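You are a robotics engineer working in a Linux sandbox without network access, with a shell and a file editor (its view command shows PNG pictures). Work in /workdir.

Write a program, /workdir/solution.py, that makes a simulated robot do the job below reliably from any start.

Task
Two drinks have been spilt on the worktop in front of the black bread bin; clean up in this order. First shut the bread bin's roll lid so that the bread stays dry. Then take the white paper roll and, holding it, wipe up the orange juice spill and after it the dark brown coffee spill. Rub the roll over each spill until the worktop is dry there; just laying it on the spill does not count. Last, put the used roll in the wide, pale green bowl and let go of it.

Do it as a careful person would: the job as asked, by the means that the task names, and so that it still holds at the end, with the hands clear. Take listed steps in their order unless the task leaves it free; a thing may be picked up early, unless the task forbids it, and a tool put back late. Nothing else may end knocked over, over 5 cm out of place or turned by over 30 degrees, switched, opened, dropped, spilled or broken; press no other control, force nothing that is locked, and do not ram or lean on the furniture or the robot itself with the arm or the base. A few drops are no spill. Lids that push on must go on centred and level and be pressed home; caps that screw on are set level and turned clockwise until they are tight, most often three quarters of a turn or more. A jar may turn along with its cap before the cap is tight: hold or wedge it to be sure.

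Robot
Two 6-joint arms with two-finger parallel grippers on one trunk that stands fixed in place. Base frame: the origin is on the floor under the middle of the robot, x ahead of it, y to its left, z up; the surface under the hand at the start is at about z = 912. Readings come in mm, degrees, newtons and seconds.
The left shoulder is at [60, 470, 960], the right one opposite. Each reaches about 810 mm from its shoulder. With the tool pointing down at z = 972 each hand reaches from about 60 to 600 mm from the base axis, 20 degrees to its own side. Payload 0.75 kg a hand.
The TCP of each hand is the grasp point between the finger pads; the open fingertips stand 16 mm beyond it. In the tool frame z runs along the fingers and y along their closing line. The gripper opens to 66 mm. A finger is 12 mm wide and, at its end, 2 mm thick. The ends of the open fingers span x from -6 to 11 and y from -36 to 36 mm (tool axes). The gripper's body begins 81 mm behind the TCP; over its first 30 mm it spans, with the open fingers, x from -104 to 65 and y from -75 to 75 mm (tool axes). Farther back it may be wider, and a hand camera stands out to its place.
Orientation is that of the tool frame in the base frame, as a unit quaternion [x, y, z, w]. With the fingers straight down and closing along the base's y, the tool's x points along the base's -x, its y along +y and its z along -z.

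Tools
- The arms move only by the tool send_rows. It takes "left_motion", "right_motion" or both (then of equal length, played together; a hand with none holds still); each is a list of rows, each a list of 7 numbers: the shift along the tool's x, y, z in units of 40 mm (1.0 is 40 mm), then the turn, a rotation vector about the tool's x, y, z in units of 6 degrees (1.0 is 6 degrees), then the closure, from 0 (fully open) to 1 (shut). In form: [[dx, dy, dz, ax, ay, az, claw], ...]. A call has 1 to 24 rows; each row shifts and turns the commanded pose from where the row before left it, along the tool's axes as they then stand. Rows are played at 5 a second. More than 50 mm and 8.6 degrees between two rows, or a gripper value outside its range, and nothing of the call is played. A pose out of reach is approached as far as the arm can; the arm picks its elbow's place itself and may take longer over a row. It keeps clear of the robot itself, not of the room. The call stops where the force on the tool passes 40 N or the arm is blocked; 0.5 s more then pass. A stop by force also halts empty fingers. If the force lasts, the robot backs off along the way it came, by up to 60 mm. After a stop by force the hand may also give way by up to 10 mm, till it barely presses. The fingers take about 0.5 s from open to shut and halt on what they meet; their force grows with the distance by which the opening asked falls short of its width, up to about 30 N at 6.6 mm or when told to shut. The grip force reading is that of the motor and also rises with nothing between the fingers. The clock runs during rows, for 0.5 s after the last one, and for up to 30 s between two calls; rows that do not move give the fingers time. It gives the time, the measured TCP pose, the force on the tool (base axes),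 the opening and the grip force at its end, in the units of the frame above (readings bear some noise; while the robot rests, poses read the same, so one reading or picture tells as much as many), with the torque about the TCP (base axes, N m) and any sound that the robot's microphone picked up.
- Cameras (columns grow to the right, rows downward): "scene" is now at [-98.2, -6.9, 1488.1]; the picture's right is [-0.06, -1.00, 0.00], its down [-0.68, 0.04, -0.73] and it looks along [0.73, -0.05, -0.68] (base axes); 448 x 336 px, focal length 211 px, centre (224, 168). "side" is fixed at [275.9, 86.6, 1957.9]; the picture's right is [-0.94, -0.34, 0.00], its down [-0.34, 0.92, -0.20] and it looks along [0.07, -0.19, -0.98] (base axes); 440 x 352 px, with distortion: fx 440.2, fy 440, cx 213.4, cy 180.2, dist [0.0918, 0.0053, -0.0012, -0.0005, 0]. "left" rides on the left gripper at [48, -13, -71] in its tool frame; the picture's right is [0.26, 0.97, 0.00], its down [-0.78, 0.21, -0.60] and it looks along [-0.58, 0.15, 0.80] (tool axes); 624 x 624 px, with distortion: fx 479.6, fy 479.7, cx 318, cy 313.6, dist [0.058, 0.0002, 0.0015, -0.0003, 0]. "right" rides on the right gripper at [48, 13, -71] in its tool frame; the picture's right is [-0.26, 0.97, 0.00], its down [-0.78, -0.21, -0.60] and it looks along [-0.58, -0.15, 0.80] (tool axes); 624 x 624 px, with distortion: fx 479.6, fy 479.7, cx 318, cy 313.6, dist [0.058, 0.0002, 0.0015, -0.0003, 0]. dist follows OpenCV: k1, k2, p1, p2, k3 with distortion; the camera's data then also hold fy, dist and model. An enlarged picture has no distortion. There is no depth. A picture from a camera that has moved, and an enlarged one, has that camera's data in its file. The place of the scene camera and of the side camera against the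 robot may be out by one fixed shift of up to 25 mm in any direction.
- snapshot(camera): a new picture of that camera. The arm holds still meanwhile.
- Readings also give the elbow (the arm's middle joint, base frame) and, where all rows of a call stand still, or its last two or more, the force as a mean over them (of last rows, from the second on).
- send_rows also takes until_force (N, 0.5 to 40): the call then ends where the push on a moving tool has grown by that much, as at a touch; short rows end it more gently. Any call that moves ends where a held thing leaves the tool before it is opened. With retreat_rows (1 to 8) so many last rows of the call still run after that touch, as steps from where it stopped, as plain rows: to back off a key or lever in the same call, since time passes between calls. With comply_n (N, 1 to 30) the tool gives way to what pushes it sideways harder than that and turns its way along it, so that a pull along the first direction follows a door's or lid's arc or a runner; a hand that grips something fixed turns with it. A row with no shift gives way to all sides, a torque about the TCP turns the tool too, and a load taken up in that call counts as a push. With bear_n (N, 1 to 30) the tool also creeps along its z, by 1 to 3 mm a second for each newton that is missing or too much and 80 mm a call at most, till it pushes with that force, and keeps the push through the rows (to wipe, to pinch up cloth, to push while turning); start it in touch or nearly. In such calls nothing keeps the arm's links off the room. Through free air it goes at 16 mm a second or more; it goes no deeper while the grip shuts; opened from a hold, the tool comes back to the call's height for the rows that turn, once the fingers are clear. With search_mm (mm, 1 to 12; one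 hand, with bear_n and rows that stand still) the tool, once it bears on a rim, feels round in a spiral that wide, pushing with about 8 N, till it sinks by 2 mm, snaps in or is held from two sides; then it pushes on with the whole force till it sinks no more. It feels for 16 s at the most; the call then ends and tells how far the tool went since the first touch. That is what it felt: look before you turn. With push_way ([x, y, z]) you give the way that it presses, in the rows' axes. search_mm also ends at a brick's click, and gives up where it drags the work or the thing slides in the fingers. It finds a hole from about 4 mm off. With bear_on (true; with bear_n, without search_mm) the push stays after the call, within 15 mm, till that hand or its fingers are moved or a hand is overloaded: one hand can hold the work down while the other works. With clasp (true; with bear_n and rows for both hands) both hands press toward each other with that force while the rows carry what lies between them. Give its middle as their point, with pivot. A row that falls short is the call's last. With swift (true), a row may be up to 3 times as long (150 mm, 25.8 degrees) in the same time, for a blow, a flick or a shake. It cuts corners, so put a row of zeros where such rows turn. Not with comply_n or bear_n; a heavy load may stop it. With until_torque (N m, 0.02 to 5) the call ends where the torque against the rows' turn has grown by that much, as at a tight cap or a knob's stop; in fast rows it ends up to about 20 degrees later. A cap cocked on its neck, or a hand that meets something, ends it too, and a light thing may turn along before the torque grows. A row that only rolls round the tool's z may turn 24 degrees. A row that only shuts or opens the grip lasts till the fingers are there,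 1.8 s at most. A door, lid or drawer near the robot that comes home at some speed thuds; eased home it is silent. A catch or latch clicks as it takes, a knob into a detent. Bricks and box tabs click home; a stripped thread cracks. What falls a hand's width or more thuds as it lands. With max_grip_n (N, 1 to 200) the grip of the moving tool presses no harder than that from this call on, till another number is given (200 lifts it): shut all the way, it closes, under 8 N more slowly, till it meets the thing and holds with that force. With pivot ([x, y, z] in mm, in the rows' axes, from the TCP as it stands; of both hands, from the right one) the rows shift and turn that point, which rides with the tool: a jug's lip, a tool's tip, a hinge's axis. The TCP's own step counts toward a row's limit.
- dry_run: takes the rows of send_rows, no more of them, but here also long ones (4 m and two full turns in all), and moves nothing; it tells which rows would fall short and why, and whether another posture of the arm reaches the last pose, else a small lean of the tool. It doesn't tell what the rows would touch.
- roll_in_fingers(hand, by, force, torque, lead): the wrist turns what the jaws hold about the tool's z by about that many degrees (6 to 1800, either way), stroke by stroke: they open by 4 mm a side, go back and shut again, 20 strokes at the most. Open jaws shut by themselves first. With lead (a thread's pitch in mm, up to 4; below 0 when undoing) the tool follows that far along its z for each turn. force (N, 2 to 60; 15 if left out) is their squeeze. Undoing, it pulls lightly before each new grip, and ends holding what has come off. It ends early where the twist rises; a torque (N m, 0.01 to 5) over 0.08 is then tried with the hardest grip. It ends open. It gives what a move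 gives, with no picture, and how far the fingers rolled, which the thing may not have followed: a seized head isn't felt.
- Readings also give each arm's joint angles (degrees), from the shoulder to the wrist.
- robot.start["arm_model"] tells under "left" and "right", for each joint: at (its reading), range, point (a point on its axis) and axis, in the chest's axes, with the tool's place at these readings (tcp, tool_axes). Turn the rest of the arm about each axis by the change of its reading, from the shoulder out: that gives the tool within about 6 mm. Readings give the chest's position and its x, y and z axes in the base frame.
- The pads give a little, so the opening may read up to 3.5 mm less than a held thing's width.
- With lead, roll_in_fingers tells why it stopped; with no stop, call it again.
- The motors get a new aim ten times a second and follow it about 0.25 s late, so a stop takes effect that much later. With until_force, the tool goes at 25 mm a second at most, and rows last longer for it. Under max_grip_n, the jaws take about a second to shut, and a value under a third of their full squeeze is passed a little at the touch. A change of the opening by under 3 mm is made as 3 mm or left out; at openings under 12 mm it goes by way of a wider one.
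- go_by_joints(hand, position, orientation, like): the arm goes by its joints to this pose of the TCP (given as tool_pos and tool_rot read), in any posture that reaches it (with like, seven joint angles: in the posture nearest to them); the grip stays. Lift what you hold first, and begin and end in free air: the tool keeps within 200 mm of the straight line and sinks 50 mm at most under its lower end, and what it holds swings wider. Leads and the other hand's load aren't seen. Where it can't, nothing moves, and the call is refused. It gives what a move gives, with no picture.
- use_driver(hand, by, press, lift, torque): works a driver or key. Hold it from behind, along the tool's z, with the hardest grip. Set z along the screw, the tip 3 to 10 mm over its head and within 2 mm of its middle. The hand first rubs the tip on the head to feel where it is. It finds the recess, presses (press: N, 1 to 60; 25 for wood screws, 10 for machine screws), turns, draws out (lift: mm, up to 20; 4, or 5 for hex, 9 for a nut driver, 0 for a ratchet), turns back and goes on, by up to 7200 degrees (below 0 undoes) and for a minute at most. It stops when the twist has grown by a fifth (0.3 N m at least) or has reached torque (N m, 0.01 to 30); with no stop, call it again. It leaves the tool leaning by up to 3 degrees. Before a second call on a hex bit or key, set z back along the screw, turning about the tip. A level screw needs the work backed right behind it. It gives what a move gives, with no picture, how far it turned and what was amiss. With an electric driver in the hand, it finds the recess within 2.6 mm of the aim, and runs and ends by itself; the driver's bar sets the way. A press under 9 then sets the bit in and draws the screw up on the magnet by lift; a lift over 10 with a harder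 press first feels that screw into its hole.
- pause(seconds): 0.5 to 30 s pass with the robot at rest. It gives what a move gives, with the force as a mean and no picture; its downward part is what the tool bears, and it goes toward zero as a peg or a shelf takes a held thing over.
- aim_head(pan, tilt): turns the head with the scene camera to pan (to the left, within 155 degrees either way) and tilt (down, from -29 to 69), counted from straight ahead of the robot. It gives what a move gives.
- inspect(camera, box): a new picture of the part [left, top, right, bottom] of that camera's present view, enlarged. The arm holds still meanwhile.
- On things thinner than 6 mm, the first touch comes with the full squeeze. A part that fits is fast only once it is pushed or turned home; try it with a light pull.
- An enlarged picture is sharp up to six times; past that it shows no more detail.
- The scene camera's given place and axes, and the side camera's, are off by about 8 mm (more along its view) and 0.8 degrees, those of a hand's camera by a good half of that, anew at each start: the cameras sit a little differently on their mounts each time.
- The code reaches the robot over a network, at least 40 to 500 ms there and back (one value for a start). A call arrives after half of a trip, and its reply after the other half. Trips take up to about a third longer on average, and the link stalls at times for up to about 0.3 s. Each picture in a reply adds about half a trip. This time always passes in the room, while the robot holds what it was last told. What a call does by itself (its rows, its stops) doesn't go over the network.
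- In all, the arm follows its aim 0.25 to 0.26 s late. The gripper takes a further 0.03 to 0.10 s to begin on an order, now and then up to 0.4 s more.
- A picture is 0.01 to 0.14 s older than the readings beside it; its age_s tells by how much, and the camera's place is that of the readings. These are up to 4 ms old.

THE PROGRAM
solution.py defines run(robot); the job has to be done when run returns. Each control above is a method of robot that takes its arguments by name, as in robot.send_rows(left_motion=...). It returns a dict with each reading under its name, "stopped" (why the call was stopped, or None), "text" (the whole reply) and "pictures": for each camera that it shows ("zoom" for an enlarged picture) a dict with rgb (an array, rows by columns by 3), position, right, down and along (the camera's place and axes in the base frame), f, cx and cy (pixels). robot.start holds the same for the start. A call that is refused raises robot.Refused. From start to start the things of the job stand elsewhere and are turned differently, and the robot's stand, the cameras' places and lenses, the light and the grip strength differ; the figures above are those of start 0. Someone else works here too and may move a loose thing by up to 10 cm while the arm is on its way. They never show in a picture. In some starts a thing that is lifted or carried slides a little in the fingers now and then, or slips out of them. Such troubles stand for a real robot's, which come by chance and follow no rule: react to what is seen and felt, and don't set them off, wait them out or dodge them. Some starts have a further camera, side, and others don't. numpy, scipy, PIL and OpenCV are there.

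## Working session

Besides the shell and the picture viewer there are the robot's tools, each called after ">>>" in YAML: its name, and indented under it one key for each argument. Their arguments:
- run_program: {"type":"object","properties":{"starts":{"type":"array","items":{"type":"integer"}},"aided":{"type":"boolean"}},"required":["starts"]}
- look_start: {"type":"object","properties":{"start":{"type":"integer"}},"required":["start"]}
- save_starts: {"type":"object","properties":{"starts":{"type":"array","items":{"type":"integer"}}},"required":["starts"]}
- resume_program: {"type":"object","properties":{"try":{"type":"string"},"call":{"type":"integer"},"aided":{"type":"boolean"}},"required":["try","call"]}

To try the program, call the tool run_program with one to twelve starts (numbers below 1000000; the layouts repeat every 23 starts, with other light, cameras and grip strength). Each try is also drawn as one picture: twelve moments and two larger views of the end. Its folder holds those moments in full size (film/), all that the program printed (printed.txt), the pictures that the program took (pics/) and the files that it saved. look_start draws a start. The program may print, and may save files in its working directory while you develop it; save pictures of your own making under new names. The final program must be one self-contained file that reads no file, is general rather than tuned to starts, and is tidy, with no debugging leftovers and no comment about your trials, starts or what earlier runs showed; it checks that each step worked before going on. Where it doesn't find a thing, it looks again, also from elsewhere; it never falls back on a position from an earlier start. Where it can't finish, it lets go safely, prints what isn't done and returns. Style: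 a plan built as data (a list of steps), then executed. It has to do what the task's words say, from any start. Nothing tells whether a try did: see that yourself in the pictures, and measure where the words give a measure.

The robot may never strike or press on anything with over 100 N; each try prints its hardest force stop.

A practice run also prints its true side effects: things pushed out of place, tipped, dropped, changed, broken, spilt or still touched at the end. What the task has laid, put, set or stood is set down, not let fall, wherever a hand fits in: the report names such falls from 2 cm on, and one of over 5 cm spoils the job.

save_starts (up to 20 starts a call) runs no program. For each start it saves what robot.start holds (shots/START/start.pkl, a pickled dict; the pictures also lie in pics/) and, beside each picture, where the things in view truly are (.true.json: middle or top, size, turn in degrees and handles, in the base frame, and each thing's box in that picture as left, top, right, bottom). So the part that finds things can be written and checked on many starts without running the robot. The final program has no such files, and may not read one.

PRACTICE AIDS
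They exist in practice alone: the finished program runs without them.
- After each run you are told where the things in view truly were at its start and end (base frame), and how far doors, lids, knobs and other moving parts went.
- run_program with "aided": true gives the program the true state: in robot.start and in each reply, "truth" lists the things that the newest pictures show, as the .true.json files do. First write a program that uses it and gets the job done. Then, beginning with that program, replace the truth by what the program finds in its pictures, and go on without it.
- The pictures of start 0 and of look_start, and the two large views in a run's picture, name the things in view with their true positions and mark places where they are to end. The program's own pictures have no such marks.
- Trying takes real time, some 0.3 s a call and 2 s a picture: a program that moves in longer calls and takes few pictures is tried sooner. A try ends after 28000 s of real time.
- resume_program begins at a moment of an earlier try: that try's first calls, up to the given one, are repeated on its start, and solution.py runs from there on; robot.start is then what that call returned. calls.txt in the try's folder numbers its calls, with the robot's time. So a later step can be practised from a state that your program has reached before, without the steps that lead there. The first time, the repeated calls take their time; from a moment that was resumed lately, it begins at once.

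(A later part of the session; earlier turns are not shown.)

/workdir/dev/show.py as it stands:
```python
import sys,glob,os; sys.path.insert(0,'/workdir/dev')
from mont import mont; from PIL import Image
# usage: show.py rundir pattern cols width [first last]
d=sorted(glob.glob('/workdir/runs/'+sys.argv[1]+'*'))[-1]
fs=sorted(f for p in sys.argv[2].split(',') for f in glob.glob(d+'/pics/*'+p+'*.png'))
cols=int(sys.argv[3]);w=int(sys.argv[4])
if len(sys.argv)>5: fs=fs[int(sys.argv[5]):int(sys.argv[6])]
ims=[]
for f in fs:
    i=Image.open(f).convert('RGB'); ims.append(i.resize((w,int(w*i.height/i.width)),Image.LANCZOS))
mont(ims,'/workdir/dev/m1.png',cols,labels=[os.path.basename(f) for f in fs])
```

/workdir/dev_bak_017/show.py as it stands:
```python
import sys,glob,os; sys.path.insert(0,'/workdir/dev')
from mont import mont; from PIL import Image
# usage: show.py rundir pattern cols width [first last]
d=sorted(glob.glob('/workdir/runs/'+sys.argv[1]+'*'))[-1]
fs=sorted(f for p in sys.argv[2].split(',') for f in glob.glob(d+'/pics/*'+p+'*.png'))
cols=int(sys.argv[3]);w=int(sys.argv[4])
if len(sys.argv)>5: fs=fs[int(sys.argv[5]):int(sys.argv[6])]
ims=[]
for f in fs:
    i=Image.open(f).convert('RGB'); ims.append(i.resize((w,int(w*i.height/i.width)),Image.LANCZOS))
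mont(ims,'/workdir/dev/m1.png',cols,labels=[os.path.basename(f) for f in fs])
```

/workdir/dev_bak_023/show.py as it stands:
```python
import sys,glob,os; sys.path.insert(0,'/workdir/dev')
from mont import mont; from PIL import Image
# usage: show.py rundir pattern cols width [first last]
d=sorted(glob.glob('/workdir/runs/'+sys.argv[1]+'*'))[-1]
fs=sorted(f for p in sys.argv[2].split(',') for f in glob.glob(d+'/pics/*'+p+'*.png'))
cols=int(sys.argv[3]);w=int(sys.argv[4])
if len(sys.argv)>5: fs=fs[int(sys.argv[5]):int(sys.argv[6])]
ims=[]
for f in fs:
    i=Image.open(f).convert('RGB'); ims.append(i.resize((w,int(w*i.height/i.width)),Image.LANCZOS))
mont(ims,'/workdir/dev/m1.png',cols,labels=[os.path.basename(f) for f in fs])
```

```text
wipe up the juice: the roll's core is not where it was
wipe up the juice: the roll's core is not where it was
wipe up the juice: the roll's core is not where it was
wipe up the juice: the roll's core is not where it was
wipe up the juice: the roll's core is not where it was
wipe up the juice: the roll's core is not where it was
wipe up the juice: the roll's core is not where it was
wipe up the coffee: the roll had turned in the fingers
wipe up the coffee: the roll's core is not where it was
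wipe up the coffee: the roll's core is not where it was
wipe up the coffee: the roll's core is not where it was
wipe up the coffee: the roll's core is not where it was
wipe up the coffee: the roll's core is not where it was
wipe up the coffee: the roll's core is not where it was
wipe up the coffee: the roll's core is not where it was
wipe up the coffee: the roll's core is not where it was
wipe up the coffee: the roll's core is not where it was
wipe up the coffee: the roll's core is not where it was
wipe up the coffee: the roll's core is not where it was
Not done: wipe up the coffee; put the roll in the bowl; make sure that the bin is still shut

start 120: the program ran to its end; ended at 477 s after 172 calls; force stops 0; side effects: none; picture: runs/030_start120/film.png
truly, at the start (base frame, mm): bread bin roll middle [772.0, -175.0, 1076.0], turned to 48.0 degrees (shut 0.0, open 68.0); toilet roll middle [324.0, -1.0, 962.0], turned 87.0 degrees; pasta bowl4 top [340.0, -170.0, 919.0], turned 0.0 degrees; checked tea towel middle [368.0, 390.0, 982.0], its own corners [[377.0, 264.0, 931.0], [393.0, 476.0, 920.0], [349.0, 515.0, 969.0], [361.0, 284.0, 941.0]], 25% lying open; pasta bowl middle [340.0, -170.0, 935.0], turned 0.0 degrees; food tub middle [485.0, 463.0, 978.0], turned 0.0 degrees; food tub middle [485.0, 465.0, 961.0], turned 0.0 degrees; glass middle [538.0, 303.0, 978.0], turned 0.0 degrees; dish rack middle [577.0, 395.0, 976.0], turned 0.0 degrees; mixing bowl middle [650.0, 467.0, 983.0], turned 0.0 degrees; washing machine power button middle [249.0, -289.0, 776.0], slid to -0.0 (shut 0.0, open 2.0); dish brush middle [677.0, 645.0, 1030.0], turned 1.0 degrees; washing machine start button middle [249.0, -344.0, 776.0], slid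 to -0.0 (shut 0.0, open 2.0); bowl middle [650.0, 322.0, 964.0], turned 0.0 degrees; washing machine program dial middle [241.0, -66.0, 776.0], turned to -0.0 degrees (shut 0.0, open 315.0)
truly, at the end (base frame, mm): bread bin roll middle [678.0, -170.0, 1037.0], turned to -0.0 degrees (shut 0.0, open 68.0); toilet roll middle [327.0, -153.0, 969.0], turned 27.0 degrees; pasta bowl4 top [331.0, -156.0, 919.0], turned 3.0 degrees; checked tea towel middle [368.0, 390.0, 982.0], its own corners [[377.0, 264.0, 931.0], [393.0, 476.0, 920.0], [349.0, 515.0, 969.0], [361.0, 284.0, 941.0]], 25% lying open; food tub middle [485.0, 463.0, 978.0], turned 0.0 degrees; food tub middle [485.0, 465.0, 961.0], turned 0.0 degrees; glass middle [538.0, 303.0, 978.0], turned 0.0 degrees; dish rack middle [577.0, 395.0, 976.0], turned 0.0 degrees; mixing bowl middle [650.0, 467.0, 983.0], turned 0.0 degrees; pasta bowl middle [331.0, -156.0, 935.0], turned 3.0 degrees; oven function knob middle [268.0, -550.0, 788.0], turned to 0.0 degrees (shut 0.0, open 270.0); large frying pan middle [592.0, -530.0, 954.0], turned 154.0 degrees; dish brush middle [677.0, 645.0, 1030.0], turned 1.0 degrees; bowl middle [650.0, 322.0, 964.0], turned 0.0 degrees
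truly, parts that move: bread bin roll turns from 0 (shut) to 68 (open) degrees: 48 at the start, -0 to 48 on the way, -0 at the end; washing machine power button slides from 0 (shut) to 2 (open) mm: -0 at the start, -0 to -0 on the way, -0 at the end; washing machine start button slides from 0 (shut) to 2 (open) mm: -0 at the start, -0 to -0 on the way, -0 at the end; washing machine program dial turns from 0 (shut) to 315 (open) degrees: -0 at the start, -0 to -0 on the way, -0 at the end; oven function knob turns from 0 (shut) to 270 (open) degrees: 0 at the start, 0 to 0 on the way, 0 at the end; oven temperature knob turns from 0 (shut) to 260 (open) degrees: 0 at the start, 0 to 0 on the way, 0 at the end; left wall socket switch turns from -7 (shut) to 7 (open) degrees: 7 at the start, 7 to 7 on the way, 7 at the end; washing machine soap drawer slides from 0 (shut) to 200 (open) mm: 0 at the start, 0 to 0 on the way, 0 at the end
Done.

start 121: the program ran to its end; ended at 459 s after 165 calls; force stops 0; side effects: none; picture: runs/030_start121/film.png
truly, at the start (base frame, mm): bread bin roll middle [772.0, -175.0, 1076.0], turned to 48.0 degrees (shut 0.0, open 68.0); toilet roll middle [353.0, 33.0, 962.0], turned 31.0 degrees; pasta bowl4 top [340.0, -170.0, 919.0], turned 0.0 degrees; checked tea towel middle [368.0, 390.0, 982.0], its own corners [[377.0, 264.0, 931.0], [393.0, 476.0, 920.0], [349.0, 515.0, 969.0], [361.0, 284.0, 941.0]], 25% lying open; pasta bowl middle [340.0, -170.0, 935.0], turned 0.0 degrees; food tub middle [485.0, 463.0, 978.0], turned 0.0 degrees; food tub middle [485.0, 465.0, 961.0], turned 0.0 degrees; glass middle [538.0, 303.0, 978.0], turned 0.0 degrees; dish rack middle [577.0, 395.0, 976.0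], turned 0.0 degrees; mixing bowl middle [650.0, 467.0, 983.0], turned 0.0 degrees; dish brush middle [677.0, 645.0, 1030.0], turned 1.0 degrees; bowl middle [650.0, 322.0, 964.0], turned 0.0 degrees; washing machine start button middle [249.0, -344.0, 776.0], slid to -0.0 (shut 0.0, open 2.0); washing machine program dial middle [241.0, -66.0, 776.0], turned to -0.0 degrees (shut 0.0, open 315.0)
truly, at the end (base frame, mm): bread bin roll middle [675.0, -172.0, 1037.0], turned to -0.0 degrees (shut 0.0, open 68.0); toilet roll middle [332.0, -153.0, 969.0], turned 2.0 degrees; pasta bowl4 top [329.0, -158.0, 919.0], turned -2.0 degrees; checked tea towel middle [368.0, 390.0, 982.0], its own corners [[377.0, 264.0, 931.0], [393.0, 476.0, 920.0], [349.0, 515.0, 969.0], [361.0, 284.0, 941.0]], 25% lying open; food tub middle [485.0, 463.0, 978.0], turned 0.0 degrees; food tub middle [485.0, 465.0, 961.0], turned 0.0 degrees; glass middle [538.0, 303.0, 978.0], turned 0.0 degrees; dish rack middle [577.0, 395.0, 976.0], turned 0.0 degrees; mixing bowl middle [650.0, 467.0, 983.0], turned 0.0 degrees; pasta bowl middle [329.0, -158.0, 935.0], turned -2.0 degrees; oven function knob middle [268.0, -550.0, 788.0], turned to 0.0 degrees (shut 0.0, open 270.0); large frying pan middle [592.0, -530.0, 954.0], turned 154.0 degrees; dish brush middle [677.0, 645.0, 1030.0], turned 1.0 degrees; bowl middle [650.0, 322.0, 964.0], turned 0.0 degrees
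truly, parts that move: bread bin roll turns from 0 (shut) to 68 (open) degrees: 48 at the start, -0 to 48 on the way, -0 at the end; washing machine start button slides from 0 (shut) to 2 (open) mm: -0 at the start, -0 to -0 on the way, -0 at the end; washing machine program dial turns from 0 (shut) to 315 (open) degrees: -0 at the start, -0 to -0 on the way, -0 at the end; oven function knob turns from 0 (shut) to 270 (open) degrees: 0 at the start, 0 to 0 on the way, 0 at the end; oven temperature knob turns from 0 (shut) to 260 (open) degrees: 0 at the start, 0 to 0 on the way, 0 at the end; washing machine power button slides from 0 (shut) to 2 (open) mm: -0 at the start, -0 to -0 on the way, -0 at the end; left wall socket switch turns from -7 (shut) to 7 (open) degrees: 7 at the start, 7 to 7 on the way, 7 at the end; right wall socket switch turns from -7 (shut) to 7 (open) degrees: 7 at the start, 7 to 7 on the way, 7 at the end
Done.

start 122: the program ran to its end; ended at 416 s after 163 calls; force stops 0; side effects: none; picture: runs/030_start122/film.png
truly, at the start (base frame, mm): bread bin roll middle [772.0, -225.0, 1076.0], turned to 48.0 degrees (shut 0.0, open 68.0); toilet roll middle [428.0, 3.0, 964.0], turned 87.0 degrees; pasta bowl4 top [340.0, -220.0, 919.0], turned 0.0 degrees; checked tea towel middle [368.0, 340.0, 982.0], its own corners [[377.0, 214.0, 931.0], [393.0, 426.0, 920.0], [349.0, 465.0, 969.0], [361.0, 234.0, 941.0]], 25% lying open; pasta bowl middle [340.0, -220.0, 935.0], turned 0.0 degrees; food tub middle [485.0, 413.0, 978.0], turned 0.0 degrees; food tub middle [485.0, 415.0, 961.0], turned 0.0 degrees; glass middle [538.0, 253.0, 978.0], turned 0.0 degrees; dish rack middle [577.0, 345.0, 976.0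], turned 0.0 degrees; dish brush middle [677.0, 595.0, 1030.0], turned 1.0 degrees; mixing bowl middle [650.0, 417.0, 983.0], turned 0.0 degrees; washing machine program dial middle [241.0, -116.0, 776.0], turned to -0.0 degrees (shut 0.0, open 315.0); washing machine power button middle [249.0, -339.0, 776.0], slid to -0.0 (shut 0.0, open 2.0); bottle brush middle [720.0, 553.0, 1032.0], turned 0.0 degrees; washing machine start button middle [249.0, -394.0, 776.0], slid to -0.0 (shut 0.0, open 2.0)
truly, at the end (base frame, mm): bread bin roll middle [674.0, -222.0, 1037.0], turned to -0.0 degrees (shut 0.0, open 68.0); toilet roll middle [326.0, -204.0, 969.0], turned 73.0 degrees; pasta bowl4 top [330.0, -207.0, 919.0], turned 0.0 degrees; checked tea towel middle [368.0, 340.0, 982.0], its own corners [[377.0, 214.0, 931.0], [393.0, 426.0, 920.0], [349.0, 465.0, 969.0], [361.0, 234.0, 941.0]], 25% lying open; food tub middle [485.0, 413.0, 978.0], turned 0.0 degrees; food tub middle [485.0, 415.0, 961.0], turned 0.0 degrees; pasta bowl middle [330.0, -207.0, 935.0], turned 0.0 degrees; glass middle [538.0, 253.0, 978.0], turned 0.0 degrees; dish rack middle [577.0, 345.0, 976.0], turned 0.0 degrees; mixing bowl middle [650.0, 417.0, 983.0], turned 0.0 degrees; oven function knob middle [268.0, -600.0, 788.0], turned to 0.0 degrees (shut 0.0, open 270.0); large frying pan middle [592.0, -580.0, 954.0], turned 154.0 degrees
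truly, parts that move: bread bin roll turns from 0 (shut) to 68 (open) degrees: 48 at the start, -0 to 48 on the way, -0 at the end; washing machine program dial turns from 0 (shut) to 315 (open) degrees: -0 at the start, -0 to -0 on the way, -0 at the end; washing machine power button slides from 0 (shut) to 2 (open) mm: -0 at the start, -0 to -0 on the way, -0 at the end; washing machine start button slides from 0 (shut) to 2 (open) mm: -0 at the start, -0 to -0 on the way, -0 at the end; oven function knob turns from 0 (shut) to 270 (open) degrees: 0 at the start, 0 to 0 on the way, 0 at the end; oven temperature knob turns from 0 (shut) to 260 (open) degrees: 0 at the start, 0 to 0 on the way, 0 at the end; left wall socket switch turns from -7 (shut) to 7 (open) degrees: 7 at the start, 7 to 7 on the way, 7 at the end; right wall socket switch turns from -7 (shut) to 7 (open) degrees: 7 at the start, 7 to 7 on the way, 7 at the end
Done.

start 123: the program ran to its end; ended at 365 s after 145 calls; force stops 0; side effects: none; picture: runs/030_start123/film.png
truly, at the start (base frame, mm): bread bin roll middle [822.0, -175.0, 1076.0], turned to 48.0 degrees (shut 0.0, open 68.0); toilet roll middle [362.0, 62.0, 962.0], turned 86.0 degrees; pasta bowl4 top [390.0, -170.0, 919.0], turned 0.0 degrees; checked tea towel middle [418.0, 390.0, 982.0], its own corners [[427.0, 264.0, 931.0], [443.0, 476.0, 920.0], [399.0, 515.0, 969.0], [411.0, 284.0, 941.0]], 25% lying open; pasta bowl middle [390.0, -170.0, 935.0], turned 0.0 degrees; food tub middle [535.0, 463.0, 978.0], turned 0.0 degrees; food tub middle [535.0, 465.0, 961.0], turned 0.0 degrees; glass middle [588.0, 303.0, 978.0], turned 0.0 degrees; washing machine power button middle [299.0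, -289.0, 776.0], slid to -0.0 (shut 0.0, open 2.0); dish rack middle [627.0, 395.0, 976.0], turned 0.0 degrees; washing machine program dial middle [291.0, -66.0, 776.0], turned to -0.0 degrees (shut 0.0, open 315.0); washing machine start button middle [299.0, -344.0, 776.0], slid to -0.0 (shut 0.0, open 2.0); mixing bowl middle [700.0, 467.0, 983.0], turned 0.0 degrees
truly, at the end (base frame, mm): bread bin roll middle [720.0, -175.0, 1037.0], turned to -0.0 degrees (shut 0.0, open 68.0); toilet roll middle [372.0, -150.0, 969.0], turned 6.0 degrees; pasta bowl4 top [377.0, -150.0, 919.0], turned 2.0 degrees; checked tea towel middle [418.0, 390.0, 982.0], its own corners [[427.0, 264.0, 931.0], [443.0, 476.0, 920.0], [399.0, 515.0, 969.0], [411.0, 284.0, 941.0]], 25% lying open; food tub middle [535.0, 463.0, 978.0], turned 0.0 degrees; food tub middle [535.0, 465.0, 961.0], turned 0.0 degrees; glass middle [588.0, 303.0, 978.0], turned 0.0 degrees; oven function knob middle [318.0, -550.0, 788.0], turned to 0.0 degrees (shut 0.0, open 270.0); pasta bowl middle [377.0, -150.0, 935.0], turned 2.0 degrees; dish rack middle [627.0, 395.0, 976.0], turned 0.0 degrees; mixing bowl middle [700.0, 467.0, 983.0], turned 0.0 degrees
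truly, parts that move: bread bin roll turns from 0 (shut) to 68 (open) degrees: 48 at the start, -0 to 48.9 on the way, -0 at the end; washing machine power button slides from 0 (shut) to 2 (open) mm: -0 at the start, -0 to -0 on the way, -0 at the end; washing machine program dial turns from 0 (shut) to 315 (open) degrees: -0 at the start, -0 to -0 on the way, -0 at the end; washing machine start button slides from 0 (shut) to 2 (open) mm: -0 at the start, -0 to -0 on the way, -0 at the end; oven function knob turns from 0 (shut) to 270 (open) degrees: 0 at the start, 0 to 0 on the way, 0 at the end; oven temperature knob turns from 0 (shut) to 260 (open) degrees: 0 at the start, 0 to 0 on the way, 0 at the end; left wall socket switch turns from -7 (shut) to 7 (open) degrees: 7 at the start, 7 to 7 on the way, 7 at the end; washing machine soap drawer slides from 0 (shut) to 200 (open) mm: 0 at the start, 0 to 0 on the way, 0 at the end
Done.

start 124: the program ran to its end; ended at 351 s after 147 calls; force stops 0; side effects: none; picture: runs/030_start124/film.png
truly, at the start (base frame, mm): bread bin roll middle [822.0, -175.0, 1076.0], turned to 48.0 degrees (shut 0.0, open 68.0); toilet roll middle [419.0, 32.0, 962.0], turned 92.0 degrees; pasta bowl4 top [390.0, -173.0, 919.0], turned 97.0 degrees; checked tea towel middle [418.0, 390.0, 982.0], its own corners [[427.0, 264.0, 931.0], [443.0, 476.0, 920.0], [399.0, 515.0, 969.0], [411.0, 284.0, 941.0]], 25% lying open; pasta bowl middle [390.0, -173.0, 935.0], turned 97.0 degrees; food tub middle [535.0, 463.0, 978.0], turned 0.0 degrees; food tub middle [535.0, 465.0, 961.0], turned 0.0 degrees; glass middle [588.0, 303.0, 978.0], turned 0.0 degrees; washing machine power button middle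 [299.0, -289.0, 776.0], slid to -0.0 (shut 0.0, open 2.0); dish rack middle [627.0, 395.0, 976.0], turned 0.0 degrees; washing machine start button middle [299.0, -344.0, 776.0], slid to -0.0 (shut 0.0, open 2.0); mixing bowl middle [700.0, 467.0, 983.0], turned 0.0 degrees; washing machine program dial middle [291.0, -66.0, 776.0], turned to -0.0 degrees (shut 0.0, open 315.0)
truly, at the end (base frame, mm): bread bin roll middle [728.0, -170.0, 1037.0], turned to -0.0 degrees (shut 0.0, open 68.0); toilet roll middle [374.0, -153.0, 969.0], turned 36.0 degrees; pasta bowl4 top [378.0, -155.0, 919.0], turned 97.0 degrees; checked tea towel middle [418.0, 390.0, 982.0], its own corners [[427.0, 264.0, 931.0], [443.0, 476.0, 920.0], [399.0, 515.0, 969.0], [411.0, 284.0, 941.0]], 25% lying open; food tub middle [535.0, 463.0, 978.0], turned 0.0 degrees; food tub middle [535.0, 465.0, 961.0], turned 0.0 degrees; glass middle [588.0, 303.0, 978.0], turned 0.0 degrees; oven function knob middle [318.0, -550.0, 788.0], turned to 0.0 degrees (shut 0.0, open 270.0); pasta bowl middle [378.0, -155.0, 935.0], turned 97.0 degrees; dish rack middle [627.0, 395.0, 976.0], turned 0.0 degrees; mixing bowl middle [700.0, 467.0, 983.0], turned 0.0 degrees
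truly, parts that move: bread bin roll turns from 0 (shut) to 68 (open) degrees: 48 at the start, -0 to 48 on the way, -0 at the end; washing machine power button slides from 0 (shut) to 2 (open) mm: -0 at the start, -0 to -0 on the way, -0 at the end; washing machine start button slides from 0 (shut) to 2 (open) mm: -0 at the start, -0 to -0 on the way, -0 at the end; washing machine program dial turns from 0 (shut) to 315 (open) degrees: -0 at the start, -0 to -0 on the way, -0 at the end; oven function knob turns from 0 (shut) to 270 (open) degrees: 0 at the start, 0 to 0 on the way, 0 at the end; oven temperature knob turns from 0 (shut) to 260 (open) degrees: 0 at the start, 0 to 0 on the way, 0 at the end; left wall socket switch turns from -7 (shut) to 7 (open) degrees: 7 at the start, 7 to 7 on the way, 7 at the end; right wall socket switch turns from -7 (shut) to 7 (open) degrees: 7 at the start, 7 to 7 on the way, 7 at the end
Done.
```

```bash
cd /workdir; python3 dev/sm.py 030; python3 dev/lg.py 030_start116 1 58 | cut -c1-230
```

```text
030_start115 [13]shut_lid [27]grasp r34 c c c gap29.6 t0 [41]carry 15360/0 R 560/0 560/0 e 560/0 R c12500/0 c12500/0 c13172/0 R [111]let_go !!118 wipe up the coffee: the roll had turned in the fingers!! [124]grasp r32 c c c c gap30.7 t0 c292/0 e B c112/0 e B c44/0 e [161]put_in_bowl [179]let_go [189]shut_lid !!190 Done.!! maxtilt 0
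030_start116 [13]shut_lid !!17 shut the bread bin: stopped: stopped in row 12 !! [23]shut_lid !!27 shut the bread bin: stopped: stopped in row 11 !! [33]shut_lid !!37 shut the bread bin: stopped: stopped in row 12 !! [43]shut_lid !!47 shut the bread bin: stopped: stopped in row 12 !! !!53 Not done: shut the bread bin; take the paper roll; wipe up the juice; wipe up the coffee; !! maxtilt 0
030_start117 [13]shut_lid [30]grasp r36 c c c gap30.8 t0 [45]carry 15460/0 R 452/0 452/0 e 452/0 R c11064/0 c11064/0 c11368/0 R c532/0 e c528/0 R B c268/0 e B c248/0 e B c32/0 e [157]put_in_bowl [177]let_go [187]shut_lid !!188 Done.!! maxtilt 0
030_start118 [13]shut_lid [27]grasp r36 c c c gap30.2 t0 [36]carry !!39 wipe up the juice: stopped: stopped in row 3 !! [41]carry !!43 wipe up the juice: stopped: stopped in row 3 !! [45]carry !!49 wipe up the juice: stopped: stopped in row 11 !! [51]carry 15396/0 R 448/0 448/0 e 448/0 R c11876/0 c11876/0 c12272/0 R c256/0 e B c120/0 e B c8/0 [136]put_in_bowl [154]let_go [164]shut_lid !!165 Done.!! maxtilt 0
030_start119 [13]shut_lid [27]grasp r24 c !!32 take the paper roll: the roll's core is not where it was!! [40]grasp r24 c c c gap30.4 t0 [55]carry 15544/0 R [81]let_go !!88 wipe up the juice: the roll had turned in the fingers!! [94]grasp r24 c !!98 wipe up the juice: the roll's core is not where it was!! [106]grasp r24 c !!110 wipe up the juice: the roll's core is not where it was!! [118]grasp r24 c !!122 wipe up the juice: the roll's core is not where it was!! [130]grasp r24 !!132 wipe up the juice: the roll's core is not where it was!! [140]grasp r24 !!142 wipe up the juice: the roll's core is not where it was!! [150]grasp r24 c c !!158 wipe up the juice: the roll's core is not where it was!! [166]grasp r24 !!168 wipe up the juice: the roll's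 core is not where it was!! [176]grasp r24 c c c c c gap30.8 t0 504/0 e 504/0 R c12840/0 c12840/0 c13240/0 R [240]let_go !!248 wipe up the coffee: the roll had turned in the fingers!! [254]grasp r24 c !!258 wipe up the coffee: the roll's core is not where it was!! [266]grasp r24 c !!270 wipe up the coffee: the roll's core is not where it was!! [278]grasp r24 c !!282 wipe up the coffee: the roll's core is not where it was!! [290]grasp r24 !!292 wipe up the coffee: the roll's core is not where it was!! [298]grasp r24 c c !!306 wipe up the coffee: the roll's core is not where it was!! [314]grasp r24 !!316 wipe up the coffee: the roll's core is not where it was!! [324]grasp r24 !!326 wipe up the coffee: the roll's core is not where it was!! [334]grasp r24 c !!338 wipe up the coffee: the roll's core is not where it was!! [346]grasp r24 !!348 wipe up the coffee: the roll's core is not where it was!! [356]grasp r24 !!358 wipe up the coffee: the roll's core is not where it was!! [366]grasp r24 c !!370 wipe up the coffee: the roll's core is not where it was!! !!376 Not done: wipe up the coffee; put the roll in the bowl; make sure that the bin is still sh!! maxtilt 0
030_start120 [13]shut_lid [28]grasp r34 c c c gap29.5 t0 [41]carry 15408/0 R 444/0 444/0 e 444/0 R c12944/0 c12944/0 c13264/0 R c212/0 e B c160/0 e B c108/0 e B c48/0 e [138]put_in_bowl [156]let_go [166]shut_lid !!167 Done.!! maxtilt 0
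030_start121 [13]shut_lid [28]grasp r32 c c c gap29.7 t0 [38]carry 15224/0 R 344/0 344/0 e 344/0 R c12500/0 c12500/0 c13000/0 R c192/0 e B c148/0 e B c112/0 e B c100/0 e [133]put_in_bowl [149]let_go [159]shut_lid !!160 Done.!! maxtilt 0
030_start122 [13]shut_lid [30]grasp r28 c c c gap29.5 t0 [44]carry 15416/0 R 376/0 376/0 e 376/0 R c13100/0 c13100/0 c13452/0 R c280/0 e B c144/0 e B c68/0 e [129]put_in_bowl [147]let_go [157]shut_lid !!158 Done.!! maxtilt 0
030_start123 [13]shut_lid [30]grasp r36 c c c gap30.7 t0 [40]carry 15588/0 R 768/0 768/0 e 768/0 R c12100/0 c12100/0 c12748/0 R c0/0 [111]put_in_bowl [129]let_go [139]shut_lid !!140 Done.!! maxtilt 0
030_start124 [13]shut_lid [27]grasp r36 c c c gap30.7 t0 [36]carry 15408/0 R 688/0 688/0 e 688/0 R c12352/0 c12352/0 c12880/0 R c120/0 e B c24/0 e [113]put_in_bowl [131]let_go [141]shut_lid !!142 Done.!! maxtilt 0
030_start131 [13]shut_lid [30]grasp r36 c !!35 take the paper roll: the roll's core is not where it was!! [43]grasp r36 c c c gap28.5 t0 [66]carry 15540/0 R 1148/0 1148/0 e 1148/0 R c12424/0 c12424/0 c13092/0 R [134]let_go !!142 wipe up the coffee: the roll had turned in the fingers!! [148]grasp r36 c !!153 wipe up the coffee: the roll's core is not where it was!! [161]grasp r36 c c c c gap29.6 t0 c324/0 e B c100/0 e [191]put_in_bowl [211]let_go [221]shut_lid !!222 Done.!! maxtilt 0
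030_start133 [13]shut_lid [29]grasp r34 c c c gap30.8 t0 [42]carry 14904/0 R 1240/0 1240/0 e 1240/0 R c11200/0 c11200/0 c12428/0 R c228/0 e R B c36/0 e R c32/0 e R c36/0 e R c36/0 e R c36/0 e R c36/0 e R c36/0 [174]put_in_bowl [192]let_go [202]shut_lid !!212 Done.!! maxtilt 0
 1 r 10 tcp [301 -470 1187] aim [300 -470 1190] F [8 0 11] gap 65.9 
 2 r 0 tcp [301 -470 1187] aim [300 -470 1190] F [5 -1 8] gap 65.9 
< look_round off [0 0] z bowl [376 -163] front [645 -168] -0 {j11460 c12424} 
> map_juice 0 
> look_under_rim right juice 
 10 r 13 tcp [454 -476 1110] aim [455 -474 1117] F [-15 3 -9] gap 65.9 
< align_with_map [512 -298 912] 0 [10 1 17] 
 12 r 13 tcp [305 -469 1184] aim [300 -470 1190] F [8 -2 4] gap 65.9 
 13 r 0 tcp [304 -469 1184] aim [300 -470 1190] F [8 -1 5] gap 65.9 
< map_juice off [0 0] z bowl [376 -163] front [645 -168] -0 {j16008 c12424} 
> shut_lid 0 
< handle_angle 57 
 15 r 15 tcp [611 -170 1137] aim [612 -167 1148] F [-15 -11 -5] gap 65.9 
 17 r 12 tcp [717 -205 1098] aim [723 -209 1099] F [-14 -4 -4] gap 0.0 ['stops so far: 1 the hardest at 40 N' 'stopped in row 12 (right hand): the force on the tool passe
!!!! shut the bread bin: stopped: stopped in row 12 (right hand): the force on the tool passed its limit at 40 N (the readings are from after the stop); the commanded pos
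<run_path>.Trouble: stopped: stopped in row 12 (right hand): the force on the tool passed its limit at 40 N (the readings are from after the stop); the commanded pose is 
> recover 
 18 r 4 tcp [708 -183 1100] aim [717 -205 1098] F [4 9 7] gap 64.8 ['stops so far: 1 the hardest at 40 N'] 
 19 r 8 tcp [682 -221 1116] aim [677 -222 1132] F [24 10 7] gap 65.9 ['stops so far: 1 the hardest at 40 N'] 
 20 r 16 tcp [301 -472 1189] aim [300 -470 1190] F [9 1 9] gap 65.9 ['stops so far: 1 the hardest at 40 N'] 
 21 r 0 tcp [298 -470 1186] aim [300 -470 1190] F [-6 -1 -9] gap 65.9 ['stops so far: 1 the hardest at 40 N'] 
 22 l 3 tcp [302 470 1189] aim [300 470 1190] F [9 1 11] gap 65.9 ['stops so far: 1 the hardest at 40 N'] 
 23 l 0 tcp [303 470 1186] aim [300 470 1190] F [8 0 11] gap 65.9 ['stops so far: 1 the hardest at 40 N'] 
< recover off [0 0] z bowl [376 -163] front [644 -169] -0 {j16008 c12424} 
> shut_lid 1 
< handle_angle 58 
 25 r 15 tcp [612 -181 1137] aim [614 -179 1149] F [-14 -9 -4] gap 65.9 ['stops so far: 1 the hardest at 40 N'] 
 27 r 11 tcp [718 -206 1098] aim [726 -208 1099] F [-1 0 1] gap 0.0 ['stops so far: 2 the hardest at 40 N' 'stopped in row 11 (right hand): the force on the tool passed i
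!!!! shut the bread bin: stopped: stopped in row 11 (right hand): the force on the tool passed its limit at 40 N (the readings are from after the stop); the commanded pos
<run_path>.Trouble: stopped: stopped in row 11 (right hand): the force on the tool passed its limit at 40 N (the readings are from after the stop); the commanded pose is 
> recover 
 28 r 4 tcp [705 -178 1098] aim [718 -206 1098] F [-12 5 -0] gap 64.4 ['stops so far: 2 the hardest at 40 N'] 
 29 r 8 tcp [682 -223 1117] aim [678 -222 1132] F [25 9 6] gap 65.9 ['stops so far: 2 the hardest at 40 N'] 
 30 r 16 tcp [301 -472 1189] aim [300 -470 1190] F [8 1 10] gap 65.9 ['stops so far: 2 the hardest at 40 N'] 
 31 r 0 tcp [298 -470 1186] aim [300 -470 1190] F [-7 -1 -12] gap 65.9 ['stops so far: 2 the hardest at 40 N'] 
 32 l 1 tcp [302 470 1185] aim [300 470 1190] F [-1 -0 -1] gap 65.9 ['stops so far: 2 the hardest at 40 N'] 
 33 l 0 tcp [302 470 1185] aim [300 470 1190] F [5 1 7] gap 65.9 ['stops so far: 2 the hardest at 40 N'] 
< recover off [0 0] z bowl [376 -163] front [644 -169] -0 {j16008 c12424} 
> shut_lid 2 
< handle_angle 58 
 35 r 15 tcp [612 -193 1137] aim [614 -190 1149] F [-15 -8 -4] gap 65.9 ['stops so far: 2 the hardest at 40 N'] 
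 37 r 12 tcp [717 -203 1097] aim [729 -208 1096] F [5 4 2] gap 0.0 ['stops so far: 3 the hardest at 40 N' 'stopped in row 12 (right hand): the force on the tool passed it
!!!! shut the bread bin: stopped: stopped in row 12 (right hand): the force on the tool passed its limit at 40 N (the readings are from after the stop); the commanded pos
<run_path>.Trouble: stopped: stopped in row 12 (right hand): the force on the tool passed its limit at 40 N (the readings are from after the stop); the commanded pose is 
> recover 
 38 r 4 tcp [705 -176 1097] aim [717 -203 1097] F [-7 6 1] gap 64.4 ['stops so far: 3 the hardest at 40 N'] 
 39 r 8 tcp [682 -221 1115] aim [678 -219 1131] F [25 10 6] gap 65.9 ['stops so far: 3 the hardest at 40 N'] 
 40 r 16 tcp [300 -473 1189] aim [300 -470 1190] F [7 1 6] gap 65.9 ['stops so far: 3 the hardest at 40 N'] 
 41 r 0 tcp [298 -470 1187] aim [300 -470 1190] F [-4 -0 -7] gap 65.9 ['stops so far: 3 the hardest at 40 N'] 
 42 l 1 tcp [302 470 1186] aim [300 470 1190] F [-1 -0 -1] gap 65.9 ['stops so far: 3 the hardest at 40 N'] 
 43 l 0 tcp [302 470 1186] aim [300 470 1190] F [4 -1 5] gap 65.9 ['stops so far: 3 the hardest at 40 N'] 
< recover off [0 0] z bowl [376 -163] front [644 -168] -0 {j16008 c12424} 
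> shut_lid 3 
< handle_angle 58 
 45 r 14 tcp [613 -204 1139] aim [614 -202 1150] F [-13 -8 -6] gap 65.9 ['stops so far: 3 the hardest at 40 N'] 
 47 r 12 tcp [722 -201 1102] aim [731 -207 1094] F [17 8 8] gap 0.0 ['stops so far: 4 the hardest at 40 N' 'stopped in row 12 (right hand): the force on the tool passed i
!!!! shut the bread bin: stopped: stopped in row 12 (right hand): the force on the tool passed its limit at 40 N (the readings are from after the stop); the commanded pos
<run_path>.Trouble: stopped: stopped in row 12 (right hand): the force on the tool passed its limit at 40 N (the readings are from after the stop); the commanded pose is 
> recover 
 48 r 4 tcp [722 -201 1102] aim [722 -201 1102] F [-12 -5 -3] gap 65.9 ['stops so far: 4 the hardest at 40 N'] 
 49 r 8 tcp [685 -219 1119] aim [681 -218 1134] F [25 10 7] gap 65.9 ['stops so far: 4 the hardest at 40 N'] 
 50 r 16 tcp [299 -471 1191] aim [300 -470 1190] F [8 1 8] gap 65.9 ['stops so far: 4 the hardest at 40 N'] 
 51 r 0 tcp [299 -470 1189] aim [300 -470 1190] F [-2 -2 0] gap 65.9 ['stops so far: 4 the hardest at 40 N'] 
 52 l 1 tcp [301 470 1186] aim [300 470 1190] F [-1 0 -2] gap 65.9 ['stops so far: 4 the hardest at 40 N'] 
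 53 l 0 tcp [301 470 1186] aim [300 470 1190] F [4 1 6] gap 65.9 ['stops so far: 4 the hardest at 40 N'] 
< recover off [0 0] z bowl [376 -163] front [643 -167] -0 {j16008 c12424} 
!!!! Not done: shut the bread bin; take the paper roll; wipe up the juice; wipe up the coffee; put the roll in the bowl; make sure that the bin is still shut 
 55 r 13 tcp [455 -448 1104] aim [456 -448 1110] F [-14 2 -9] gap 65.9 ['stops so far: 4 the hardest at 40 N'] 
 57 r 13 tcp [305 -469 1185] aim [300 -470 1190] F [7 -2 4] gap 65.9 ['stops so far: 4 the hardest at 40 N'] 
 58 r 0 tcp [305 -469 1185] aim [300 -470 1190] F [7 -1 8] gap 65.9 ['stops so far: 4 the hardest at 40 N'] 
```

View /workdir/runs/030_start116/film.png

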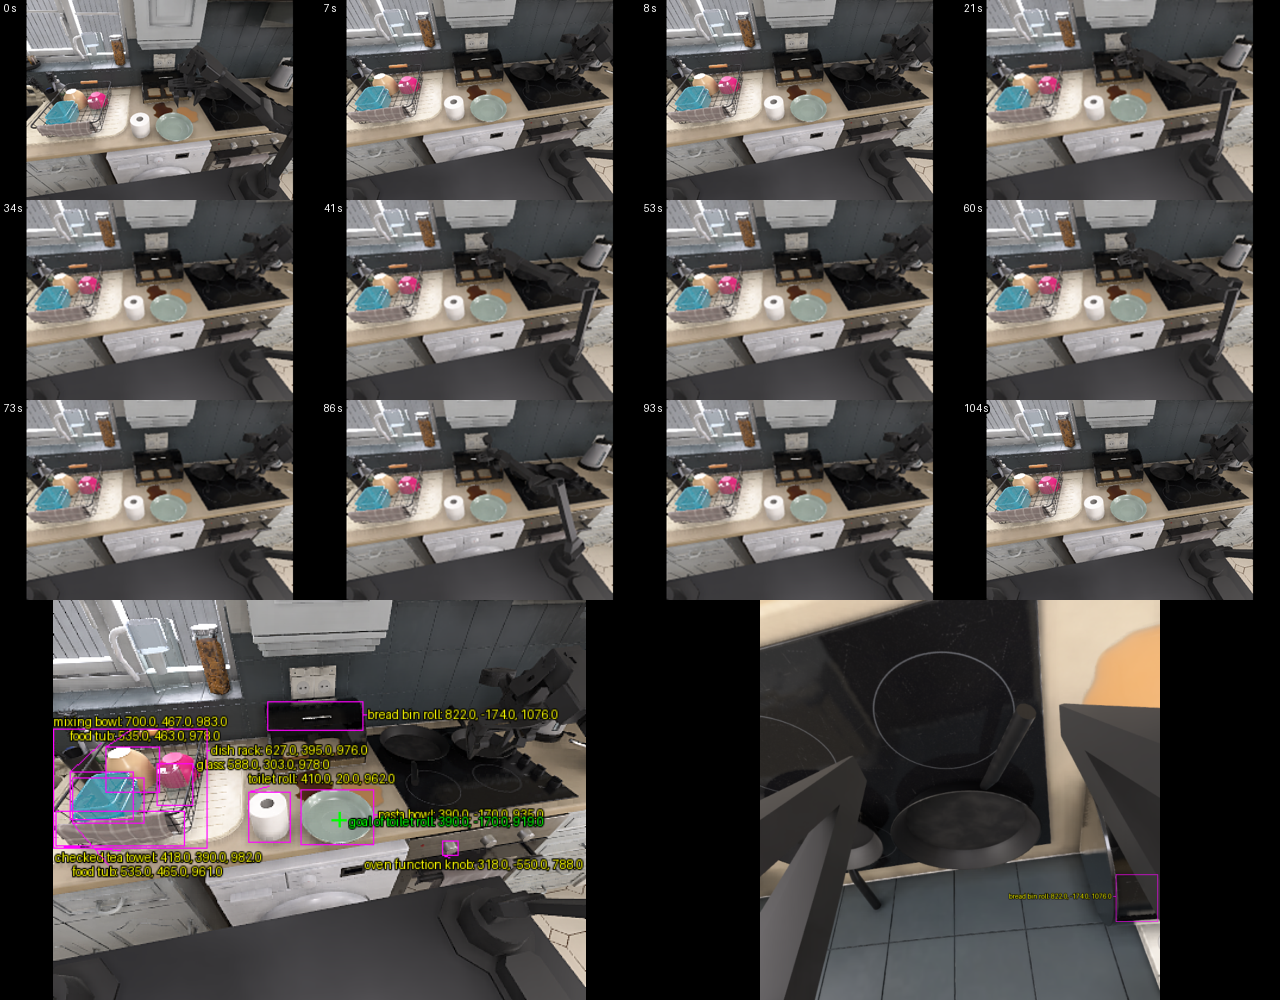

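```bash
cd /workdir; for s in 117 118 123 124 131 115 120; do echo == $s; python3 dev/lg.py 030_start$s 13 25 | cut -c1-150 | grep -v '^<.*off' | head -12; done; grep -n "fit_fingers" runs/030_start116/log.txt | head; ls runs/030_start116/pics; python3 dev/show.py 030_start116 right 3 420
```

```text
== 117
 13 r 0 tcp [305 -470 1185] aim [300 -470 1190] F [10 -2 10] gap 66.0 
> shut_lid 0 
< handle_angle 56 
 15 r 15 tcp [598 -183 1135] aim [600 -178 1147] F [-16 -10 -6] gap 66.0 
 17 r 11 tcp [717 -191 1111] aim [717 -193 1122] F [-31 -12 -11] gap 0.0 
 18 r 2 tcp [718 -193 1119] aim [717 -195 1132] F [-18 -6 -7] gap 0.0 
 19 r 1 tcp [718 -193 1119] aim [717 -196 1135] F [-7 -3 -2] gap 0.0 
 20 r 1 tcp [718 -193 1118] aim [716 -196 1139] F [-22 -9 -10] gap 0.0 
 21 r 1 tcp [717 -194 1124] aim [715 -196 1142] F [-26 -9 -11] gap 0.0 
 22 r 6 tcp [733 -192 1108] aim [733 -195 1121] F [-30 -12 -11] gap 0.0 
 23 r 14 tcp [682 -192 1056] aim [649 -195 1016] F [20 9 4] gap 0.0 
 24 r 14 tcp [651 -195 998] aim [649 -195 1016] F [20 10 4] gap 0.0 ['heard: thud'] 
== 118
 13 r 0 tcp [303 -470 1186] aim [300 -470 1190] F [10 -1 11] gap 65.9 
> shut_lid 0 
< handle_angle 56 
 15 r 15 tcp [614 -173 1132] aim [615 -170 1147] F [-16 -11 -6] gap 65.9 
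 17 r 10 tcp [719 -195 1104] aim [719 -196 1116] F [-22 -9 -5] gap 0.0 
 18 r 2 tcp [720 -196 1115] aim [720 -197 1128] F [-32 -13 -12] gap 0.0 
 19 r 5 tcp [736 -196 1098] aim [736 -197 1109] F [-33 -12 -11] gap 0.0 
 20 r 14 tcp [685 -195 1049] aim [652 -196 1005] F [19 9 8] gap 0.0 
 21 r 14 tcp [654 -196 994] aim [652 -196 1005] F [4 1 3] gap 0.0 ['heard: thud'] 
 22 r 6 tcp [619 -195 1003] aim [616 -195 1031] F [20 10 -1] gap 0.0 
 23 r 16 tcp [305 -469 1184] aim [300 -470 1190] F [10 1 10] gap 65.7 
 24 r 0 tcp [303 -470 1184] aim [300 -470 1190] F [2 -0 -3] gap 65.7 
== 123
 13 r 0 tcp [304 -470 1185] aim [300 -470 1190] F [10 -1 10] gap 66.0 
> shut_lid 0 
< handle_angle 57 
 15 r 16 tcp [629 -157 1135] aim [629 -154 1147] F [-17 -11 -7] gap 66.0 
 17 r 10 tcp [717 -198 1102] aim [719 -198 1106] F [-32 -13 -4] gap 0.0 
 18 r 1 tcp [720 -197 1101] aim [721 -198 1111] F [-30 -11 -9] gap 0.0 
 19 r 1 tcp [720 -198 1102] aim [719 -199 1116] F [-30 -11 -10] gap 0.0 
 20 r 1 tcp [720 -198 1103] aim [718 -200 1120] F [-27 -10 -10] gap 0.0 
 21 r 1 tcp [719 -198 1109] aim [717 -199 1124] F [-30 -12 -10] gap 0.0 
 22 r 6 tcp [731 -197 1099] aim [734 -199 1101] F [-29 -9 -3] gap 0.0 
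 23 r 15 tcp [680 -197 1036] aim [649 -199 996] F [19 10 6] gap 0.0 
 24 r 14 tcp [652 -198 987] aim [649 -199 996] F [18 7 9] gap 0.0 ['heard: thud'] 
== 124
 13 r 0 tcp [304 -469 1184] aim [300 -470 1190] F [7 0 5] gap 65.9 
> shut_lid 0 
< handle_angle 57 
 15 r 16 tcp [629 -168 1138] aim [630 -168 1148] F [-14 -10 -5] gap 65.9 
 17 r 9 tcp [716 -194 1107] aim [717 -195 1119] F [-17 -5 -3] gap 0.0 
 18 r 2 tcp [718 -195 1119] aim [719 -197 1132] F [-28 -11 -10] gap 0.0 
 19 r 6 tcp [735 -194 1101] aim [735 -198 1113] F [-30 -10 -8] gap 0.0 
 20 r 15 tcp [680 -192 1046] aim [650 -194 1007] F [18 8 7] gap 0.0 
 21 r 14 tcp [652 -194 993] aim [650 -194 1007] F [7 2 1] gap 0.0 ['heard: thud'] 
 22 r 6 tcp [616 -194 1004] aim [613 -193 1033] F [18 9 -1] gap 0.0 
 23 r 16 tcp [306 -467 1184] aim [300 -470 1190] F [5 2 2] gap 65.9 
 24 r 0 tcp [304 -469 1185] aim [300 -470 1190] F [9 1 10] gap 65.9 
== 131
 13 r 0 tcp [304 -470 1185] aim [300 -470 1190] F [9 -1 10] gap 65.9 
> shut_lid 0 
< handle_angle 57 
 15 r 15 tcp [623 -189 1134] aim [622 -184 1148] F [-15 -10 -7] gap 65.9 
 17 r 9 tcp [717 -195 1107] aim [719 -196 1117] F [-26 -10 -5] gap 0.0 
 18 r 2 tcp [721 -195 1113] aim [720 -196 1126] F [-26 -10 -10] gap 0.0 
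 19 r 1 tcp [720 -195 1113] aim [718 -197 1130] F [-13 -5 -4] gap 0.0 
 20 r 1 tcp [720 -195 1113] aim [716 -198 1133] F [0 0 -0] gap 0.0 
 21 r 1 tcp [719 -196 1112] aim [715 -199 1137] F [-19 -7 -10] gap 0.0 
 22 r 5 tcp [733 -196 1109] aim [732 -199 1122] F [-31 -12 -10] gap 0.0 
 23 r 15 tcp [680 -198 1045] aim [647 -197 1016] F [25 11 5] gap 0.0 
 24 r 14 tcp [649 -198 994] aim [647 -197 1016] F [18 7 1] gap 0.0 ['heard: thud'] 
== 115
 13 r 0 tcp [303 -470 1180] aim [300 -470 1190] F [1 -2 -10] gap 66.0 
> shut_lid 0 
< handle_angle 57 
 15 r 14 tcp [568 -163 1137] aim [570 -161 1148] F [-14 -11 -5] gap 66.0 
 17 r 10 tcp [670 -193 1101] aim [672 -194 1112] F [-25 -11 -9] gap 0.0 
 18 r 2 tcp [673 -193 1111] aim [674 -196 1123] F [-24 -10 -10] gap 0.0 
 19 r 5 tcp [689 -198 1092] aim [690 -197 1104] F [-26 -10 -7] gap 0.0 
 20 r 15 tcp [638 -197 1047] aim [604 -196 997] F [15 6 9] gap 0.0 
 21 r 14 tcp [607 -196 997] aim [604 -196 997] F [7 2 4] gap 0.0 ['heard: thud'] 
 22 r 6 tcp [573 -196 1000] aim [567 -196 1023] F [18 8 -1] gap 0.0 
 23 r 15 tcp [304 -467 1183] aim [300 -470 1190] F [6 1 3] gap 65.9 
 24 r 0 tcp [303 -469 1182] aim [300 -470 1190] F [2 2 -4] gap 65.9 
== 120
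 13 r 0 tcp [304 -470 1181] aim [300 -470 1190] F [1 -0 -9] gap 66.0 
> shut_lid 0 
< handle_angle 57 
 15 r 14 tcp [554 -178 1139] aim [554 -176 1148] F [-13 -9 -5] gap 66.0 
 17 r 11 tcp [669 -202 1103] aim [671 -201 1111] F [-21 -9 -6] gap 0.0 
 18 r 2 tcp [672 -201 1108] aim [673 -200 1119] F [-24 -11 -9] gap 0.0 
 19 r 1 tcp [672 -201 1108] aim [672 -201 1122] F [-22 -10 -10] gap 0.0 
 20 r 5 tcp [685 -200 1097] aim [688 -200 1105] F [-25 -8 -4] gap 0.0 
 21 r 15 tcp [634 -200 1043] aim [601 -200 998] F [15 8 6] gap 0.0 
 22 r 14 tcp [603 -200 990] aim [601 -200 998] F [14 7 6] gap 0.0 ['heard: thud'] 
 23 r 6 tcp [567 -201 1001] aim [564 -201 1024] F [17 7 -1] gap 0.0 
 24 r 15 tcp [304 -469 1182] aim [300 -470 1190] F [5 1 -1] gap 65.8 
16:< fit_fingers [-3.5  2.6 -2.5] 
27:< fit_fingers [-2.5  0.5 -3.7] 
55:< fit_fingers [-2.1  0.6 -4.4] 
83:< fit_fingers [-2.8  0.6 -4.1] 
111:< fit_fingers [-2.6  0.4 -4.1] 
000_left.json
000_left.png
000_right.json
000_right.png
000_scene.json
000_scene.png
000_side.json
000_side.png
004_scene.json
004_scene.png
006_scene.json
006_scene.png
007_zoom.json
007_zoom.png
008_scene.json
008_scene.png
009_zoom.json
009_zoom.png
011_right.json
011_right.png
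015_zoom.json
015_zoom.png
018_right.json
018_right.png
028_zoom.json
028_zoom.png
031_right.json
031_right.png
041_zoom.json
041_zoom.png
044_right.json
044_right.png
054_zoom.json
054_zoom.png
057_right.json
057_right.png
067_zoom.json
067_zoom.png
070_right.json
070_right.png
```

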